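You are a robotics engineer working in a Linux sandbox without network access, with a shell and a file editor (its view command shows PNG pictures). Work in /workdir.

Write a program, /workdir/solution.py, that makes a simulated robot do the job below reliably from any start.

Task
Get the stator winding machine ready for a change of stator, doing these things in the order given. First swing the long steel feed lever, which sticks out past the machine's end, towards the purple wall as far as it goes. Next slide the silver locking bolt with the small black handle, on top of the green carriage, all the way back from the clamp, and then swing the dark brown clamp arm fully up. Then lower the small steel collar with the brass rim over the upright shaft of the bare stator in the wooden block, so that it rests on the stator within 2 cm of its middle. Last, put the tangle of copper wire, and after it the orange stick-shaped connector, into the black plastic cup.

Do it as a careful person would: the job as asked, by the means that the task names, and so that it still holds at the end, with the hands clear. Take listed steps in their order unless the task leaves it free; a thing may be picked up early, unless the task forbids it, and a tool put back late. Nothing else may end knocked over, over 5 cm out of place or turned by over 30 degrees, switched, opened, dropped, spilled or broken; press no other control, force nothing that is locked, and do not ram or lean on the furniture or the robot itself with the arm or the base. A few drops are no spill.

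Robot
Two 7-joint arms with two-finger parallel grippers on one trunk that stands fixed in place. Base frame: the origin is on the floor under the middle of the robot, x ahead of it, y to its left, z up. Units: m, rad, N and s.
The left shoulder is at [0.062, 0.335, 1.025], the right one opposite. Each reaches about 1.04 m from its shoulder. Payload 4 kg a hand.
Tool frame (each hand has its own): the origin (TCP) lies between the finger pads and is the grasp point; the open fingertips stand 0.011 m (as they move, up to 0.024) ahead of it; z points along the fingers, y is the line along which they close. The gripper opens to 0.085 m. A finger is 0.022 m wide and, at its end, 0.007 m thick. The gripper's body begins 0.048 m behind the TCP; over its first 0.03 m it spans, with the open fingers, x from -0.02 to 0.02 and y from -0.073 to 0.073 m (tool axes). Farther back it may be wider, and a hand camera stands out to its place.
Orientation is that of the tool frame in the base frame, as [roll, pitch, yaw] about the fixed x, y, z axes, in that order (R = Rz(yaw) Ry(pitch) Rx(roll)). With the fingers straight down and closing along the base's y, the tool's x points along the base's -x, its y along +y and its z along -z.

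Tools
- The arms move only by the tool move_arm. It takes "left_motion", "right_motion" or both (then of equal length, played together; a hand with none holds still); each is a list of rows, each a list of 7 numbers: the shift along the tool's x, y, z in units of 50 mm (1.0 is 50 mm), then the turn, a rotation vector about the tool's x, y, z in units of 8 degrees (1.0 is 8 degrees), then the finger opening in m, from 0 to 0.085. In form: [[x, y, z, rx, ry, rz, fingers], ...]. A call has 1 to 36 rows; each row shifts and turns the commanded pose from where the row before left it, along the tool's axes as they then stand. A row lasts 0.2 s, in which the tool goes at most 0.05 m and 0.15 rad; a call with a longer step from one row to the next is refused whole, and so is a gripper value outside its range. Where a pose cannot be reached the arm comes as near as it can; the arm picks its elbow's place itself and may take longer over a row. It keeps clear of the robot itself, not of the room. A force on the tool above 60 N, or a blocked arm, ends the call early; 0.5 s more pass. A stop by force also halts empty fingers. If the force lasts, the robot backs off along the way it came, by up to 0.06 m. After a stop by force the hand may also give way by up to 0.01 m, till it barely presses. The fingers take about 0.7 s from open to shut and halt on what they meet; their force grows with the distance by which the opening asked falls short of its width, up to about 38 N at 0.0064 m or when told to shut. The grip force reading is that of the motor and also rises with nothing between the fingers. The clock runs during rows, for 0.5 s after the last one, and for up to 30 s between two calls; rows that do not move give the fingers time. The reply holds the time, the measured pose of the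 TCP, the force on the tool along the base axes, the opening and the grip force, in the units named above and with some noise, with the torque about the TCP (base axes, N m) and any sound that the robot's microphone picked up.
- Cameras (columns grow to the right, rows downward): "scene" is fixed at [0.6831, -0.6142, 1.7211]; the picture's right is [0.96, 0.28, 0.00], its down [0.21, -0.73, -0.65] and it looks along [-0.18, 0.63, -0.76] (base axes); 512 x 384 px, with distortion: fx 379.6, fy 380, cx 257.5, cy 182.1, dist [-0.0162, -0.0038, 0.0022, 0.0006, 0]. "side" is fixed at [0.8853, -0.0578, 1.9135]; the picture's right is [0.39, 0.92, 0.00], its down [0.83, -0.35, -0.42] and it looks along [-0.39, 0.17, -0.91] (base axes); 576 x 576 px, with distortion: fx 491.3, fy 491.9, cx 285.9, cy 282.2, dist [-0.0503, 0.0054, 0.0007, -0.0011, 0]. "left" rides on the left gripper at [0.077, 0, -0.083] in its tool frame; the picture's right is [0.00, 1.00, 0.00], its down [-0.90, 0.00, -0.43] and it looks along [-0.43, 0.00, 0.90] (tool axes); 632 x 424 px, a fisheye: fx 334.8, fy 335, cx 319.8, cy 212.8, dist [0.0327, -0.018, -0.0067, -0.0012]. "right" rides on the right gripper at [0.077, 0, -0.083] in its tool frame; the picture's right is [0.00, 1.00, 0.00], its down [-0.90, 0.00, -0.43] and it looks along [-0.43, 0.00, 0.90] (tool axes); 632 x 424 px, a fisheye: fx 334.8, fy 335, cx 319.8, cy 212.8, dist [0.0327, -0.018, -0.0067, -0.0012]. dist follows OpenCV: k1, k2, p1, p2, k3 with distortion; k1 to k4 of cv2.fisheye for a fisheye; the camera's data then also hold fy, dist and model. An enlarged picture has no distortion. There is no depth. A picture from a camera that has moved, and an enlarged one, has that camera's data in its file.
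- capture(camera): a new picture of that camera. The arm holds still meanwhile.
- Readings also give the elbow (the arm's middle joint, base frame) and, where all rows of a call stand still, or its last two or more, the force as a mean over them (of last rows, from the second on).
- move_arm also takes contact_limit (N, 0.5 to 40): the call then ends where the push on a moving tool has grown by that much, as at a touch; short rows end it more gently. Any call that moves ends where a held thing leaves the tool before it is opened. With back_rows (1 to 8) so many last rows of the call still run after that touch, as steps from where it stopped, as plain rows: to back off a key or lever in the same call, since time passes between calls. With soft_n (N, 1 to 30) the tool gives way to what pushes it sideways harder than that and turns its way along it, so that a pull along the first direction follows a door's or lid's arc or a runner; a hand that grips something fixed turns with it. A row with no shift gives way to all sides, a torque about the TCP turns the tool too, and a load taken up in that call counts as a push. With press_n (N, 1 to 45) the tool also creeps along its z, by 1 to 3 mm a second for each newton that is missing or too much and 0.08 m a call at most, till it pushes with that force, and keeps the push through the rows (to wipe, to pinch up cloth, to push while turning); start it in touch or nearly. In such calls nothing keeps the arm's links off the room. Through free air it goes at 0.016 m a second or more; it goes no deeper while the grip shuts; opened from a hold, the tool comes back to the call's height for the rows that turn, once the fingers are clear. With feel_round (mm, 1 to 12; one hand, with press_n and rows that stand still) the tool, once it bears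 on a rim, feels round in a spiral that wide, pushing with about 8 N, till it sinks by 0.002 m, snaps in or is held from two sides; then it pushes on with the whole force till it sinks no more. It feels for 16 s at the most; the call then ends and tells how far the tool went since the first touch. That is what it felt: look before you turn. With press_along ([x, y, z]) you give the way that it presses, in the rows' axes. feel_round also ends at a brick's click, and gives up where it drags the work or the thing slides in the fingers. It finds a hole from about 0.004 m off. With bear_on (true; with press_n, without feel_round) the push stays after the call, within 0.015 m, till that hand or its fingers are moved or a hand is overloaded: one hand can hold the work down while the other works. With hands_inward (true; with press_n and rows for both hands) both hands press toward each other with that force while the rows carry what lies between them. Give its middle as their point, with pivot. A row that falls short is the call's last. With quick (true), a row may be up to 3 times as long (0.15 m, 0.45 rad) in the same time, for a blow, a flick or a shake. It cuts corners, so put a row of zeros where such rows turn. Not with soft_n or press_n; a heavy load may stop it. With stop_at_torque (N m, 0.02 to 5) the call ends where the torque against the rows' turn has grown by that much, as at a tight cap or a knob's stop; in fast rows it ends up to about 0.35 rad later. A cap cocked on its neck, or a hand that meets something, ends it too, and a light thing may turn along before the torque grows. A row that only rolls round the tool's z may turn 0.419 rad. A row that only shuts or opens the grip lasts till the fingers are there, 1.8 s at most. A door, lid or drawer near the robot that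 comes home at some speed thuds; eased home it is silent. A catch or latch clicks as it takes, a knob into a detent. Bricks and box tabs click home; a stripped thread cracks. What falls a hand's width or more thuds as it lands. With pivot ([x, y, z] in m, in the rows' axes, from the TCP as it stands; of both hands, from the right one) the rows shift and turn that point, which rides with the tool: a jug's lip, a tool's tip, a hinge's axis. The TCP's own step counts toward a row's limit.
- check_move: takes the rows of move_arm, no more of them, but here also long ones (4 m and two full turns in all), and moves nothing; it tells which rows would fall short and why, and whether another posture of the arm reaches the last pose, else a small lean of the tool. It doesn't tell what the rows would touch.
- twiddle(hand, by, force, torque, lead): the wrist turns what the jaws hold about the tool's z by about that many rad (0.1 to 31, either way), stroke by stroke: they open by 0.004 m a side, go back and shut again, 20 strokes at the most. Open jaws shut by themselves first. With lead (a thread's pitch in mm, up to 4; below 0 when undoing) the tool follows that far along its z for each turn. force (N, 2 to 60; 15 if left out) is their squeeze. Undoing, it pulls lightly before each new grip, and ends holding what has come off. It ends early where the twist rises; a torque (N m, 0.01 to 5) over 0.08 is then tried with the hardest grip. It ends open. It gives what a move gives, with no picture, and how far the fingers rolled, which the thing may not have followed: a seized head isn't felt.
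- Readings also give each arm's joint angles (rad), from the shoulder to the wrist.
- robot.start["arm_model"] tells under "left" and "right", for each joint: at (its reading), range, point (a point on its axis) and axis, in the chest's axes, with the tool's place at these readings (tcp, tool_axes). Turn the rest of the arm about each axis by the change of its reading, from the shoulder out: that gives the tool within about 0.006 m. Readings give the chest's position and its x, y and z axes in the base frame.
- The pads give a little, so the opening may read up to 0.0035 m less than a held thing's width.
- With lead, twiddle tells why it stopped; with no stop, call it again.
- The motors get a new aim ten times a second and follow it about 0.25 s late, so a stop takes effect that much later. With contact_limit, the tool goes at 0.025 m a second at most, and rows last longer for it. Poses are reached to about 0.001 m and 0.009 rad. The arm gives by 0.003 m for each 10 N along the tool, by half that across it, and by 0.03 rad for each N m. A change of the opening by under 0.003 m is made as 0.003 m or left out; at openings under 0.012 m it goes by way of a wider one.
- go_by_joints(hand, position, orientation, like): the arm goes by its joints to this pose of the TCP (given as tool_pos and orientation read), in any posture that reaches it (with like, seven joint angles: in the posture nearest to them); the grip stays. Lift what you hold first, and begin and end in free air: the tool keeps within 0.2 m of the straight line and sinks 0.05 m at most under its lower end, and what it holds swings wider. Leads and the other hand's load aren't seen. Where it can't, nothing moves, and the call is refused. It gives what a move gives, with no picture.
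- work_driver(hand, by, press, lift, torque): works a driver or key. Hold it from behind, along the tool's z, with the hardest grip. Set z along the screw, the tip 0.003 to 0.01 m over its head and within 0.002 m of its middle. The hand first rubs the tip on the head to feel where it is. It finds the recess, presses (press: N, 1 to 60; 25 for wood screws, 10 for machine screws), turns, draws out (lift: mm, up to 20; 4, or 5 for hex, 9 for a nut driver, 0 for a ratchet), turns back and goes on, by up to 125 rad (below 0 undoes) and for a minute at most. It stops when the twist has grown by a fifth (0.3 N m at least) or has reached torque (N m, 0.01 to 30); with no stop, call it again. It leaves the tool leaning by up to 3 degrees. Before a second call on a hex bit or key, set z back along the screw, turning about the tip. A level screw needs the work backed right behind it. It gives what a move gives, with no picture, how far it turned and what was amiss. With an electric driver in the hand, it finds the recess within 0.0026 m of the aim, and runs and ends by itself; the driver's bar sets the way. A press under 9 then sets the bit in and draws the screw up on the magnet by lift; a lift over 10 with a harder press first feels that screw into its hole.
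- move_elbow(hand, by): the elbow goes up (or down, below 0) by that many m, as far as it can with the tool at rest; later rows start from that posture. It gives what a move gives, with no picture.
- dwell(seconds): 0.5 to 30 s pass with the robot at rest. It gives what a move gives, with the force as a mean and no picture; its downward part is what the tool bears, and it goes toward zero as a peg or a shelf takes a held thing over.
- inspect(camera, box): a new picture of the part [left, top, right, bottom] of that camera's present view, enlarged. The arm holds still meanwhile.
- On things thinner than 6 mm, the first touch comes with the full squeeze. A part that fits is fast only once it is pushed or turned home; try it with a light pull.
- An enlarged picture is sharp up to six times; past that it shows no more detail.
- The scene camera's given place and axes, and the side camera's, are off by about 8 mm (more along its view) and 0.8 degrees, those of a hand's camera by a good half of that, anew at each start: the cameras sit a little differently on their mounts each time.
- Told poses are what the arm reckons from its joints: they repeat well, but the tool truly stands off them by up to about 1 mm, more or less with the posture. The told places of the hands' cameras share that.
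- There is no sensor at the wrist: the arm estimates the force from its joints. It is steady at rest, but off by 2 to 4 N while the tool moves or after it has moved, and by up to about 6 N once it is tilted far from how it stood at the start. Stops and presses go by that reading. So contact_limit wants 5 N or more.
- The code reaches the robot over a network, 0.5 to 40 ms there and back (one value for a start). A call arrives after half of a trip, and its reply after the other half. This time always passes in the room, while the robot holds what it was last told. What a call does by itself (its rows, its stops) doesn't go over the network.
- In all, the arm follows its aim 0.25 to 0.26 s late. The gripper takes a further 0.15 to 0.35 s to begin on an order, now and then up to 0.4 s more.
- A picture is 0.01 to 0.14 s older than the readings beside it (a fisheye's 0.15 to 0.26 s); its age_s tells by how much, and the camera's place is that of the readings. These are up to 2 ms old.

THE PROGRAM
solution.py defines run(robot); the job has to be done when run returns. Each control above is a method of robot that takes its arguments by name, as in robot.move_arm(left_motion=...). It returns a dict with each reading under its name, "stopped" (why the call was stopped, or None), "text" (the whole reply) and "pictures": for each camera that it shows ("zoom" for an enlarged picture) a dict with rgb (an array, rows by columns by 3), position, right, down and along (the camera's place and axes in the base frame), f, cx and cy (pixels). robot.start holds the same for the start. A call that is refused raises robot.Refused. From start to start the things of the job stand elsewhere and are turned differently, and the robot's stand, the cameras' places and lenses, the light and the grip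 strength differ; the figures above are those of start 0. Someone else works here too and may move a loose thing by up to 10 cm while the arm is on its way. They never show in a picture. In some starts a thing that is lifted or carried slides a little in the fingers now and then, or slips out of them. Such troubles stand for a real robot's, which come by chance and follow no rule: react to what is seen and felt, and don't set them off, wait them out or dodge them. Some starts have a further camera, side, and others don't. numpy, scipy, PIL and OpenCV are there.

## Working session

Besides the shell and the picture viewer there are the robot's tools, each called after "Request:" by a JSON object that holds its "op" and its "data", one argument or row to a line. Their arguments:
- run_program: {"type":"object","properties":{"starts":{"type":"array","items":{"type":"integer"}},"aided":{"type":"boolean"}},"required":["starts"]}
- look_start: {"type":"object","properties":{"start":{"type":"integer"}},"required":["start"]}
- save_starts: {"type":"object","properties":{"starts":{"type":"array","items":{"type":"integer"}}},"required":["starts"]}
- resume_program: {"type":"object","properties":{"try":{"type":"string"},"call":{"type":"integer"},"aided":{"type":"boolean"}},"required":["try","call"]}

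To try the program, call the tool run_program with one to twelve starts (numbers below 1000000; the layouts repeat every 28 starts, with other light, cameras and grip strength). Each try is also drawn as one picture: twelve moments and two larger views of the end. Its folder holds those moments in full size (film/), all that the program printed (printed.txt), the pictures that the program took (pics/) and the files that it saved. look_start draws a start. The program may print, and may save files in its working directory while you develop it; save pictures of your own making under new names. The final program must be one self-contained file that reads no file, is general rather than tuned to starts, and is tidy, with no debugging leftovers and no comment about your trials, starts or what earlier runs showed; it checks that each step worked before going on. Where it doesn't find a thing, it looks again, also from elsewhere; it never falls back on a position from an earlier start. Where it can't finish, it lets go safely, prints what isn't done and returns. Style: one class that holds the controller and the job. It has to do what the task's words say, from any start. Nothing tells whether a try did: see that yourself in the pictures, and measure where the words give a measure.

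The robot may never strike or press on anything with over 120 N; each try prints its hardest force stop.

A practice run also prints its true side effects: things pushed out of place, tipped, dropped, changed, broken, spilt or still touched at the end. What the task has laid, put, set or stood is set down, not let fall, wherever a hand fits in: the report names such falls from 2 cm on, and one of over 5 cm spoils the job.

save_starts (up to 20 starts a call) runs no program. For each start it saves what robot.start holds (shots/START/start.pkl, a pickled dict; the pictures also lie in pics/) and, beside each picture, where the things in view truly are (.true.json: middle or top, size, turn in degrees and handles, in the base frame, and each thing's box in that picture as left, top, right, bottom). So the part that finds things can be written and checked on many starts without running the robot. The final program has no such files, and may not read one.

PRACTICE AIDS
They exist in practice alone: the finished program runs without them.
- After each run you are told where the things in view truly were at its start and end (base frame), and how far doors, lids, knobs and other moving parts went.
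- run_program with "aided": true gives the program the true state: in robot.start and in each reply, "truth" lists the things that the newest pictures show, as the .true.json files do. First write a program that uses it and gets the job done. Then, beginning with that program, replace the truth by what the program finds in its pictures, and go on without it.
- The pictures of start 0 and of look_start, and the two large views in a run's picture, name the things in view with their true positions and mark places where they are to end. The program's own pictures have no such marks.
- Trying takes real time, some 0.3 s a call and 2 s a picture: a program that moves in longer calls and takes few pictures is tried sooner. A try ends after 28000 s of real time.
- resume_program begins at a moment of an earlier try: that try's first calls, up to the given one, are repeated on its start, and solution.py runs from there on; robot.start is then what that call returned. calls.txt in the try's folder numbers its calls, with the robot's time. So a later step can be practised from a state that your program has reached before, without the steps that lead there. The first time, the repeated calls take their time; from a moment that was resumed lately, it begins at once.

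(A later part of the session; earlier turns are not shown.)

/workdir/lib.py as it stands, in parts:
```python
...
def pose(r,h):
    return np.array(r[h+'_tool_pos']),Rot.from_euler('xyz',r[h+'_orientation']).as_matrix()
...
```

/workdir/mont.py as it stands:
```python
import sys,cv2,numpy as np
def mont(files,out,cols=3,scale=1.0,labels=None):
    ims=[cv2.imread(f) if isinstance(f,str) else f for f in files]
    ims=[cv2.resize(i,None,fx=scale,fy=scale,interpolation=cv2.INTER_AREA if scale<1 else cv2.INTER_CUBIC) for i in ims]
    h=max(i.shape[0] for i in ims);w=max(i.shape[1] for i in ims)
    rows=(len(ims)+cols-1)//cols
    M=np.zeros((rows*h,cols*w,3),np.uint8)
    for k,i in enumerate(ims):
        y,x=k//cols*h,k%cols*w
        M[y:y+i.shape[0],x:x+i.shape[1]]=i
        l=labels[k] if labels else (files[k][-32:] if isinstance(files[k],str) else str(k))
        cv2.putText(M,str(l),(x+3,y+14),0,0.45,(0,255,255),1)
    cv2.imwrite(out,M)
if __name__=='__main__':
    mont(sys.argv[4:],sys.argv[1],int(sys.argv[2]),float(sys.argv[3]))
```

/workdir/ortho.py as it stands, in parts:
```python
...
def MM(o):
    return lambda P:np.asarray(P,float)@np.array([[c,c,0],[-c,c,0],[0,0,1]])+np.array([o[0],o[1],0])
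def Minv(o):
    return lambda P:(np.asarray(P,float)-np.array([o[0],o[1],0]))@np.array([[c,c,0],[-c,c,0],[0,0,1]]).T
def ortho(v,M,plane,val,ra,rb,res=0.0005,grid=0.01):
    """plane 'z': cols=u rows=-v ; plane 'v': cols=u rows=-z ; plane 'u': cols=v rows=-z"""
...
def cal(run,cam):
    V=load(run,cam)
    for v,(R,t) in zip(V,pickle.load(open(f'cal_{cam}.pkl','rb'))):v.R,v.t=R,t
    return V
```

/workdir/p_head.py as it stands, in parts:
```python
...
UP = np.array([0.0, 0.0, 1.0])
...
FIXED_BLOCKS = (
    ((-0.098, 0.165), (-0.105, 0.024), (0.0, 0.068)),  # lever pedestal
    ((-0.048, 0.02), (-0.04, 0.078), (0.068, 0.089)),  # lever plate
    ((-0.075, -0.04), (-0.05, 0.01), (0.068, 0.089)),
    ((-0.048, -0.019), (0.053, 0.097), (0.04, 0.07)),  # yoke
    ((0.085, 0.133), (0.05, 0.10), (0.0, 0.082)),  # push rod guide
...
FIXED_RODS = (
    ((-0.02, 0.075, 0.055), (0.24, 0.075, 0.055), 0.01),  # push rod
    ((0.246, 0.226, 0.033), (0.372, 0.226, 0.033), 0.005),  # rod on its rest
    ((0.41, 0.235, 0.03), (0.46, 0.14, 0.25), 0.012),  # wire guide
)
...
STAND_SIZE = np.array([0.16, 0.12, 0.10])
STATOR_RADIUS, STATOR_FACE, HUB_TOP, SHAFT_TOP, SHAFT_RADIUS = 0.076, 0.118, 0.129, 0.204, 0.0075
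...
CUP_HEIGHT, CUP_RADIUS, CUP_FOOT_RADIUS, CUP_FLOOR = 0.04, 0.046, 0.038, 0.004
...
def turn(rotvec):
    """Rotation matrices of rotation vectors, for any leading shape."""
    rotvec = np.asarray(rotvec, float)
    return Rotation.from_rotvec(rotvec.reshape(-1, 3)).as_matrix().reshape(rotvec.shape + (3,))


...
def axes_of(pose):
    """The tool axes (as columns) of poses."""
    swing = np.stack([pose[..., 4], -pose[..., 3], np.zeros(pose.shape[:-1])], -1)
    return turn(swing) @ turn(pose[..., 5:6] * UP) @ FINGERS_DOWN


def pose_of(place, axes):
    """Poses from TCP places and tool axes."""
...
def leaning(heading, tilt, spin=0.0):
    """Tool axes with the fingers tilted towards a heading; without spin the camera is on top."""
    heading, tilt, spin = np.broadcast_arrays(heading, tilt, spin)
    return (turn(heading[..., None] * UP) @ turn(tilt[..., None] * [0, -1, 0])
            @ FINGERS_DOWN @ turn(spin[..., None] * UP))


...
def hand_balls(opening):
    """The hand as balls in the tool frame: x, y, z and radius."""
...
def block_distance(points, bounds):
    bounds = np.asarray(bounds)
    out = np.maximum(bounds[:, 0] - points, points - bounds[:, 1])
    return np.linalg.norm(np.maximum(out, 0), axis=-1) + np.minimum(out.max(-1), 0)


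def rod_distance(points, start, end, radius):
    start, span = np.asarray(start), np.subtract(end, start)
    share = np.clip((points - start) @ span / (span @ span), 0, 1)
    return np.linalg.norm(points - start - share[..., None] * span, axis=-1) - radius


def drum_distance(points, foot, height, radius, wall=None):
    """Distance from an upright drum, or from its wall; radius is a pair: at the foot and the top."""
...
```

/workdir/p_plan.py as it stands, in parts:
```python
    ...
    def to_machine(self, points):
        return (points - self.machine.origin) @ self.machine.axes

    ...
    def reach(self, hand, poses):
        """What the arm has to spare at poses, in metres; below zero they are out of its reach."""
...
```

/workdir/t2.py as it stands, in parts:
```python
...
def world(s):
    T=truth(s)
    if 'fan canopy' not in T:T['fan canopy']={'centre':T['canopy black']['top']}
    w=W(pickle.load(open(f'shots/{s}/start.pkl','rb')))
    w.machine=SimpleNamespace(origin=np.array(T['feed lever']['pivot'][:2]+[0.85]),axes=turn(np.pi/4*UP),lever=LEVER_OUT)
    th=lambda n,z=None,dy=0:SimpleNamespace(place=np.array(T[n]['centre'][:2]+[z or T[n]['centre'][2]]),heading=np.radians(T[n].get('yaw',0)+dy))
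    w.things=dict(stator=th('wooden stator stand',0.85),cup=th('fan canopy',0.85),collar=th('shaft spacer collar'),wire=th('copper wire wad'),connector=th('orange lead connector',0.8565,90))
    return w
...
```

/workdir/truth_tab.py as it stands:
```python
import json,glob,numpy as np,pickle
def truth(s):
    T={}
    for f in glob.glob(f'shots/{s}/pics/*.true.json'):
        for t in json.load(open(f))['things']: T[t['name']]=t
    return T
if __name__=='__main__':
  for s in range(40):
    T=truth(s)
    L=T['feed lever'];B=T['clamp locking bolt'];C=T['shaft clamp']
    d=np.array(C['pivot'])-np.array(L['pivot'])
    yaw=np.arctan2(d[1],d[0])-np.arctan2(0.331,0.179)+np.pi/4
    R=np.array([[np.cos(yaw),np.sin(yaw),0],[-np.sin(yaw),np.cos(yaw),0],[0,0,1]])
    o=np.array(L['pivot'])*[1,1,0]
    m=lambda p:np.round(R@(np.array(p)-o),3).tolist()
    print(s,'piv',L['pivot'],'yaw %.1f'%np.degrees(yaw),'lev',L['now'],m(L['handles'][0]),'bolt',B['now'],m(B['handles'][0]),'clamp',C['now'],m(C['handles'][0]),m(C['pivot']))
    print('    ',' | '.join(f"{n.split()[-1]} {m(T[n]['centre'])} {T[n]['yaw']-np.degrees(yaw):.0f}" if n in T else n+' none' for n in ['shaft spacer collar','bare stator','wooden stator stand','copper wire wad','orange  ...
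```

View /workdir/start0/pics/000_side.png

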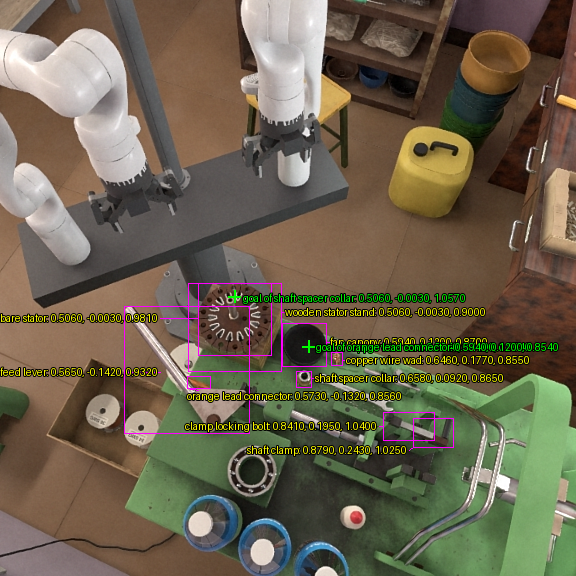

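```bash
cd /workdir && cat > t3.py <<'E'
from t2 import *
for s in range(28):
    w=world(s);m=lambda n:w.to_machine(w.things[n].place)[:2]
    T=truth(s)
    print(s,w.machine.origin[:2],'stat',m('stator'),'collar',m('collar'),'cup',m('cup'),'wire',m('wire'),'%.0f'%np.degrees(w.things['wire'].heading-np.pi/4),'c-cup %.3f'%np.linalg.norm(m('collar')-m('cup')),'w-cup %.3f'%np.linalg.norm(m('wire')-m('cup')), 'Lsh',w.to_machine(w.arms['left'].shoulder)[:2])
E
python3 t3.py; ls runs/006_start0 runs/006_start0/pics | head -80; python3 -c "
from truth_tab import *
T=truth(2)
for k,v in T.items():print(v)"
```

```text
0 [ 0.682 -0.116] stat [-0.045  0.204] collar [0.13  0.164] cup [0.105 0.229] wire [0.182 0.233] -220 c-cup 0.070 w-cup 0.077 Lsh [-0.119  0.757]
1 [ 0.718 -0.081] stat [-0.03   0.181] collar [0.144 0.141] cup [0.112 0.245] wire [0.238 0.247] -107 c-cup 0.108 w-cup 0.126 Lsh [-0.17   0.758]
2 [ 0.718 -0.152] stat [0.011 0.205] collar [0.186 0.165] cup [0.161 0.23 ] wire [0.261 0.255] -90 c-cup 0.070 w-cup 0.104 Lsh [-0.119  0.807]
3 [ 0.647 -0.152] stat [-0.007  0.205] collar [0.132 0.14 ] cup [0.143 0.231] wire [0.243 0.255] -90 c-cup 0.091 w-cup 0.103 Lsh [-0.069  0.757]
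4 [ 0.718 -0.152] stat [-0.012  0.206] collar [0.163 0.165] cup [0.138 0.23 ] wire [0.214 0.248] -62 c-cup 0.069 w-cup 0.079 Lsh [-0.119  0.808]
5 [ 0.753 -0.117] stat [0.004 0.205] collar [0.18  0.165] cup [0.154 0.231] wire [0.254 0.255] -90 c-cup 0.070 w-cup 0.103 Lsh [-0.169  0.808]
6 [ 0.682 -0.117] stat [0.007 0.205] collar [0.182 0.165] cup [0.158 0.23 ] wire [0.248 0.254] 5 c-cup 0.069 w-cup 0.094 Lsh [-0.122  0.761]
7 [ 0.682 -0.117] stat [0.001 0.205] collar [0.176 0.165] cup [0.151 0.231] wire [0.238 0.269] -150 c-cup 0.070 w-cup 0.095 Lsh [-0.121  0.76 ]
8 [ 0.682 -0.117] stat [-0.03   0.184] collar [0.146 0.144] cup [0.12  0.209] wire [0.247 0.264] -212 c-cup 0.070 w-cup 0.138 Lsh [-0.12   0.759]
9 [ 0.718 -0.081] stat [0.007 0.205] collar [0.182 0.165] cup [0.158 0.23 ] wire [0.257 0.255] -90 c-cup 0.069 w-cup 0.103 Lsh [-0.174  0.75 ]
10 [ 0.753 -0.116] stat [0.006 0.205] collar [0.139 0.141] cup [0.156 0.23 ] wire [0.256 0.255] -90 c-cup 0.090 w-cup 0.103 Lsh [-0.17   0.807]
11 [ 0.647 -0.152] stat [0.016 0.205] collar [0.19  0.165] cup [0.165 0.231] wire [0.264 0.255] -90 c-cup 0.070 w-cup 0.101 Lsh [-0.069  0.757]
12 [ 0.647 -0.081] stat [0.008 0.204] collar [0.183 0.165] cup [0.158 0.23 ] wire [0.243 0.248] 108 c-cup 0.070 w-cup 0.087 Lsh [-0.12   0.708]
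13 [ 0.682 -0.117] stat [0.007 0.205] collar [0.132 0.141] cup [0.156 0.23 ] wire [0.257 0.255] -90 c-cup 0.092 w-cup 0.104 Lsh [-0.119  0.758]
14 [ 0.647 -0.081] stat [-0.001  0.205] collar [0.173 0.165] cup [0.149 0.23 ] wire [0.249 0.255] -90 c-cup 0.069 w-cup 0.103 Lsh [-0.125  0.7  ]
15 [ 0.682 -0.046] stat [0.006 0.204] collar [0.182 0.165] cup [0.156 0.23 ] wire [0.235 0.24 ] -92 c-cup 0.070 w-cup 0.080 Lsh [-0.169  0.708]
16 [ 0.718 -0.081] stat [0.001 0.205] collar [0.123 0.147] cup [0.151 0.231] wire [0.232 0.247] 3 c-cup 0.088 w-cup 0.082 Lsh [-0.17   0.758]
17 [ 0.682 -0.187] stat [-0.008  0.204] collar [0.168 0.165] cup [0.142 0.23 ] wire [0.242 0.255] -90 c-cup 0.070 w-cup 0.103 Lsh [-0.07   0.807]
18 [ 0.612 -0.187] stat [0.    0.205] collar [0.175 0.165] cup [0.149 0.23 ] wire [0.25  0.255] -90 c-cup 0.070 w-cup 0.104 Lsh [-0.02   0.758]
19 [ 0.647 -0.081] stat [-0.053  0.204] collar [0.122 0.165] cup [0.097 0.23 ] wire [0.217 0.228] -151 c-cup 0.070 w-cup 0.120 Lsh [-0.12   0.708]
20 [ 0.718 -0.081] stat [-0.044  0.205] collar [0.084 0.148] cup [0.105 0.23 ] wire [0.231 0.231] -61 c-cup 0.085 w-cup 0.125 Lsh [-0.174  0.75 ]
21 [ 0.647 -0.152] stat [-0.013  0.205] collar [0.162 0.165] cup [0.136 0.23 ] wire [0.22  0.228] -145 c-cup 0.070 w-cup 0.083 Lsh [-0.069  0.757]
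22 [ 0.682 -0.116] stat [0.012 0.204] collar [0.187 0.165] cup [0.162 0.23 ] wire [0.262 0.255] -90 c-cup 0.070 w-cup 0.103 Lsh [-0.121  0.759]
23 [ 0.718 -0.152] stat [0.001 0.206] collar [0.175 0.165] cup [0.151 0.231] wire [0.251 0.255] -90 c-cup 0.069 w-cup 0.103 Lsh [-0.119  0.808]
24 [ 0.718 -0.081] stat [-0.052  0.205] collar [0.096 0.144] cup [0.098 0.231] wire [0.217 0.227] 2 c-cup 0.086 w-cup 0.120 Lsh [-0.17  0.76]
25 [ 0.682 -0.117] stat [-0.03   0.218] collar [0.146 0.178] cup [0.12  0.243] wire [0.202 0.24 ] -63 c-cup 0.070 w-cup 0.082 Lsh [-0.119  0.758]
26 [ 0.647 -0.081] stat [-0.048  0.205] collar [0.122 0.145] cup [0.102 0.231] wire [0.18  0.267] 110 c-cup 0.088 w-cup 0.086 Lsh [-0.119  0.706]
27 [ 0.718 -0.081] stat [0.    0.205] collar [0.175 0.165] cup [0.15  0.231] wire [0.24  0.264] 24 c-cup 0.070 w-cup 0.096 Lsh [-0.17   0.758]
runs/006_start0:
calls.txt
film
film.png
p01_right.pkl
p02_right.pkl
p03_right.pkl
p04_right.pkl
p05_right.pkl
p06_right.pkl
p07_right.pkl
p08_left.pkl
p09_left.pkl
p10_left.pkl
p11_left.pkl
p12_left.pkl
p13_left.pkl
p14_left.pkl
p15_left.pkl
p16_left.pkl
p17_left.pkl
p18_left.pkl
p19_left.pkl
p20_left.pkl
p21_left.pkl
p22_left.pkl
p23_left.pkl
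p24_left.pkl
p25_left.pkl
p26_left.pkl
p27_left.pkl
p28_left.pkl
p29_left.pkl
p30_left.pkl
p31_side.pkl
p32_scene.pkl
pics
printed.txt
solution.py

runs/006_start0/pics:
000_left.json
000_left.png
000_right.json
000_right.png
000_scene.json
000_scene.png
000_side.json
000_side.png
014_right.json
014_right.png
018_right.json
018_right.png
021_right.json
021_right.png
025_right.json
025_right.png
029_right.json
029_right.png
032_right.json
032_right.png
036_right.json
036_right.png
042_left.json
042_left.png
046_left.json
046_left.png
049_left.json
049_left.png
053_left.json
053_left.png
057_left.json
057_left.png
060_left.json
060_left.png
064_left.json
064_left.png
067_left.json
067_left.png
071_left.json
{'name': 'feed lever', 'centre': [0.6, -0.178, 0.932], 'handles': [[0.469, -0.228, 0.932]], 'moves': 'turns', 'axis': [0.0, 0.0, -1.0], 'pivot': [0.718, -0.152, 0.925], 'now': 56.0, 'shut_open': [0.0, 56.0], 'box': [72, 180, 211, 344]}
{'name': 'clamp locking bolt', 'centre': [0.876, 0.159, 1.04], 'handles': [[0.856, 0.139, 1.056]], 'moves': 'slides', 'axis': [0.71, 0.71, 0.0], 'now': 0.055, 'shut_open': [0.0, 0.055]}
{'name': 'shaft clamp', 'centre': [0.914, 0.208, 1.025], 'handles': [[0.911, 0.233, 1.025]], 'moves': 'turns', 'axis': [0.71, -0.71, 0.0], 'pivot': [0.897, 0.18, 1.018], 'now': -0.0, 'shut_open': [0.0, 115.0]}
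{'name': 'shaft spacer collar', 'centre': [0.733, 0.096, 0.865], 'size': [0.034, 0.034, 0.03], 'yaw': -45.0, 'tilt': 0, 'foot_top_z': [0.85, 0.88], 'box': [300, 324, 316, 339]}
{'name': 'bare stator', 'centre': [0.581, 0.001, 0.981], 'size': [0.152, 0.152, 0.145], 'yaw': -45.0, 'tilt': 0, 'foot_top_z': [0.909, 1.054], 'box': [198, 249, 292, 355]}
{'name': 'copper wire wad', 'centre': [0.722, 0.213, 0.855], 'size': [0.032, 0.022, 0.011], 'yaw': -45.0, 'tilt': 0, 'foot_top_z': [0.85, 0.861], 'box': [361, 318, 377, 328]}
{'name': 'canopy black', 'top': [0.669, 0.124, 0.854], 'size': [0.051, 0.051], 'yaw': -45.0}
{'name': 'orange lead connector', 'centre': [0.609, -0.167, 0.856], 'size': [0.014, 0.014, 0.066], 'yaw': -45.0, 'tilt': 90, 'foot_top_z': [0.847, 0.866], 'box': [148, 255, 176, 278]}
{'name': 'wooden stator stand', 'centre': [0.581, 0.001, 0.9], 'size': [0.16, 0.12, 0.1], 'yaw': 45.0, 'tilt': 0, 'foot_top_z': [0.85, 0.95], 'box': [178, 202, 310, 343]}
```

```bash
cd /workdir && cat > t4.py <<'E'
from t2 import *
import sys
def which(w,pose,opening,spare):
    balls=hand_balls(opening);P=pose[:3]+balls[:,:3]@axes_of(pose).T;L=w.to_machine(P)
    out={}
    for k,b in enumerate(FIXED_BLOCKS):out['B%d'%k]=block_distance(L,b)-balls[:,3]
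    for k,b in enumerate(FIXED_RODS):out['R%d'%k]=rod_distance(L,*b)-balls[:,3]
    out['pegs']=block_distance(L, ((0.17, 0.42), (0.095, 0.152), (0.165, 0.223)))-balls[:,3]
    th=w.things['stator'];half=STAND_SIZE/2
    out['stand']=block_distance((P-th.place-half[2]*UP)@turn(th.heading*UP),np.stack([-half,half],1))-balls[:,3]
    out['disc']=drum_distance(P,th.place+STAND_SIZE[2]*UP,STATOR_FACE+0.004-STAND_SIZE[2],(STATOR_RADIUS,)*2)-balls[:,3]
    out['shaft']=drum_distance(P,th.place,SHAFT_TOP,(SHAFT_RADIUS,)*2)-balls[:,3]
    out['cup']=drum_distance(P,w.things['cup'].place,CUP_HEIGHT,(CUP_FOOT_RADIUS,CUP_RADIUS),0.004)-balls[:,3]
    r=sorted((v.min(),k,v.argmin()) for k,v in out.items())[:3]
    return ' '.join(f'{k}:{g*1e3:.0f}@{balls[i,2]*1e3:.0f}' for g,k,i in r)
w=world(int(sys.argv[1]))
for h in range(-180,180,20):
  for t in (10,25,40):
    A=leaning(np.radians(h+45.),np.radians(float(t)))
    p=pose_of(w.things['collar'].place+0.012*UP,A)
    r=w.reach('left',p)
    if r>-0.01:print(h,t,'reach %.0f'%(r*1e3),which(w,p,0.036,()))
E
python3 t4.py 2
```

```text
-160 10 reach -8 pegs:-27@-170 B6:-7@-72 cup:-7@-12
-140 10 reach 10 pegs:-36@-157 cup:-7@-2 B6:-1@-72
-140 25 reach 24 pegs:-25@-157 cup:-6@-2 B5:1@-2
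-140 40 reach 33 pegs:-8@-96 cup:-6@-12 B5:1@-2
-120 10 reach 27 pegs:-50@-157 cup:-8@-12 B5:3@-2
-120 25 reach 68 pegs:-14@-157 cup:-7@-12 B5:4@-2
-120 40 reach 100 pegs:-8@-96 cup:-7@-12 B5:5@19
-100 10 reach 41 pegs:-47@-157 cup:-1@-12 B5:3@19
-100 25 reach 103 pegs:-8@-96 cup:-3@-12 B5:1@19
-100 40 reach 159 pegs:-8@-96 cup:-4@-21 B5:2@19
-80 10 reach 49 pegs:-42@-157 cup:1@-21 B6:4@-96
-80 25 reach 126 pegs:-8@-96 cup:-6@-21 B5:5@19
-80 40 reach 197 pegs:-8@-96 cup:-8@-21 B5:2@19
-60 10 reach 51 pegs:-38@-157 B6:-18@-96 B7:-5@-96
-60 25 reach 131 pegs:-8@-96 cup:-4@-21 B6:5@-96
-60 40 reach 206 pegs:-8@-96 cup:-6@-21 stand:9@-72
-40 10 reach 46 pegs:-46@-157 B7:-19@-96 B6:-17@-96
-40 25 reach 118 pegs:-12@-157 cup:-4@-21 B6:5@-96
-40 40 reach 183 disc:-10@-170 pegs:-8@-96 cup:-5@-21
-20 10 reach 35 pegs:-49@-157 cup:-7@-12 B7:1@-96
-20 25 reach 88 pegs:-18@-157 cup:-8@-12 disc:11@-135
-20 40 reach 134 shaft:-24@-240 disc:-23@-135 stand:-13@-110
0 10 reach 20 pegs:-40@-157 cup:-7@-2 B7:4@-157
0 25 reach 48 pegs:-27@-157 cup:-6@-2 B5:5@19
0 40 reach 70 disc:-21@-135 stand:-17@-110 shaft:-12@-240
20 10 reach 2 pegs:-38@-170 cup:-8@-12 B5:3@19
20 25 reach 4 pegs:-38@-157 cup:-7@-12 B5:1@19
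20 40 reach 1 stand:-12@-110 pegs:-7@-96 cup:-6@-2
```

```bash
cd /workdir && ls runs/006_start0/pics/*left.png && python3 mont.py v/a.png 2 1.0 runs/006_start0/pics/057_left.png runs/006_start0/pics/060_left.png runs/006_start0/pics/064_left.png runs/006_start0/pics/071_left.png
```

```text
runs/006_start0/pics/000_left.png
runs/006_start0/pics/042_left.png
runs/006_start0/pics/046_left.png
runs/006_start0/pics/049_left.png
runs/006_start0/pics/053_left.png
runs/006_start0/pics/057_left.png
runs/006_start0/pics/060_left.png
runs/006_start0/pics/064_left.png
runs/006_start0/pics/067_left.png
runs/006_start0/pics/071_left.png
runs/006_start0/pics/074_left.png
runs/006_start0/pics/079_left.png
runs/006_start0/pics/088_left.png
runs/006_start0/pics/092_left.png
runs/006_start0/pics/096_left.png
runs/006_start0/pics/100_left.png
runs/006_start0/pics/103_left.png
runs/006_start0/pics/106_left.png
runs/006_start0/pics/110_left.png
runs/006_start0/pics/113_left.png
runs/006_start0/pics/117_left.png
runs/006_start0/pics/120_left.png
runs/006_start0/pics/123_left.png
runs/006_start0/pics/128_left.png
```

View /workdir/v/a.png

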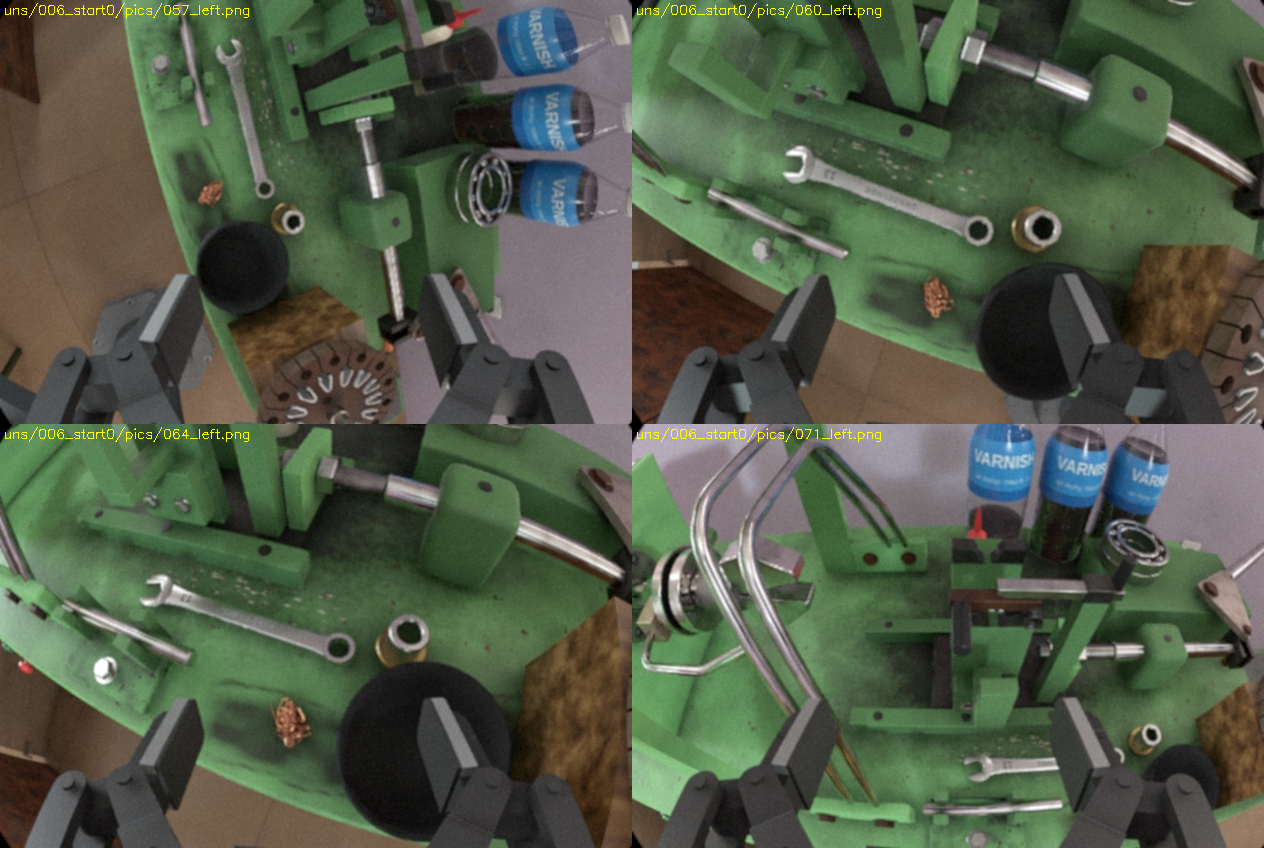

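```bash
cd /workdir && cat > t5.py <<'E'
from ortho import *
from mont import mont
V=cal('006_start0','left');M=MM((0.682,-0.1165))
ims=[ortho(V[k],M,'z',z,(0.2,0.40),(0.17,0.30),0.0004) for k,z in((4,0.85),(5,0.85),(6,0.85),(5,0.858))]
mont(ims,'v/a.png',2,1.0)
for k in (4,5,6):print(Minv((0.682,-0.1165))(V[k].t))
E
python3 t5.py
```

```text
[0.22141265 0.26819478 1.19777185]
[0.185577   0.19358409 1.09565726]
[0.15143969 0.26187948 1.05648603]
```

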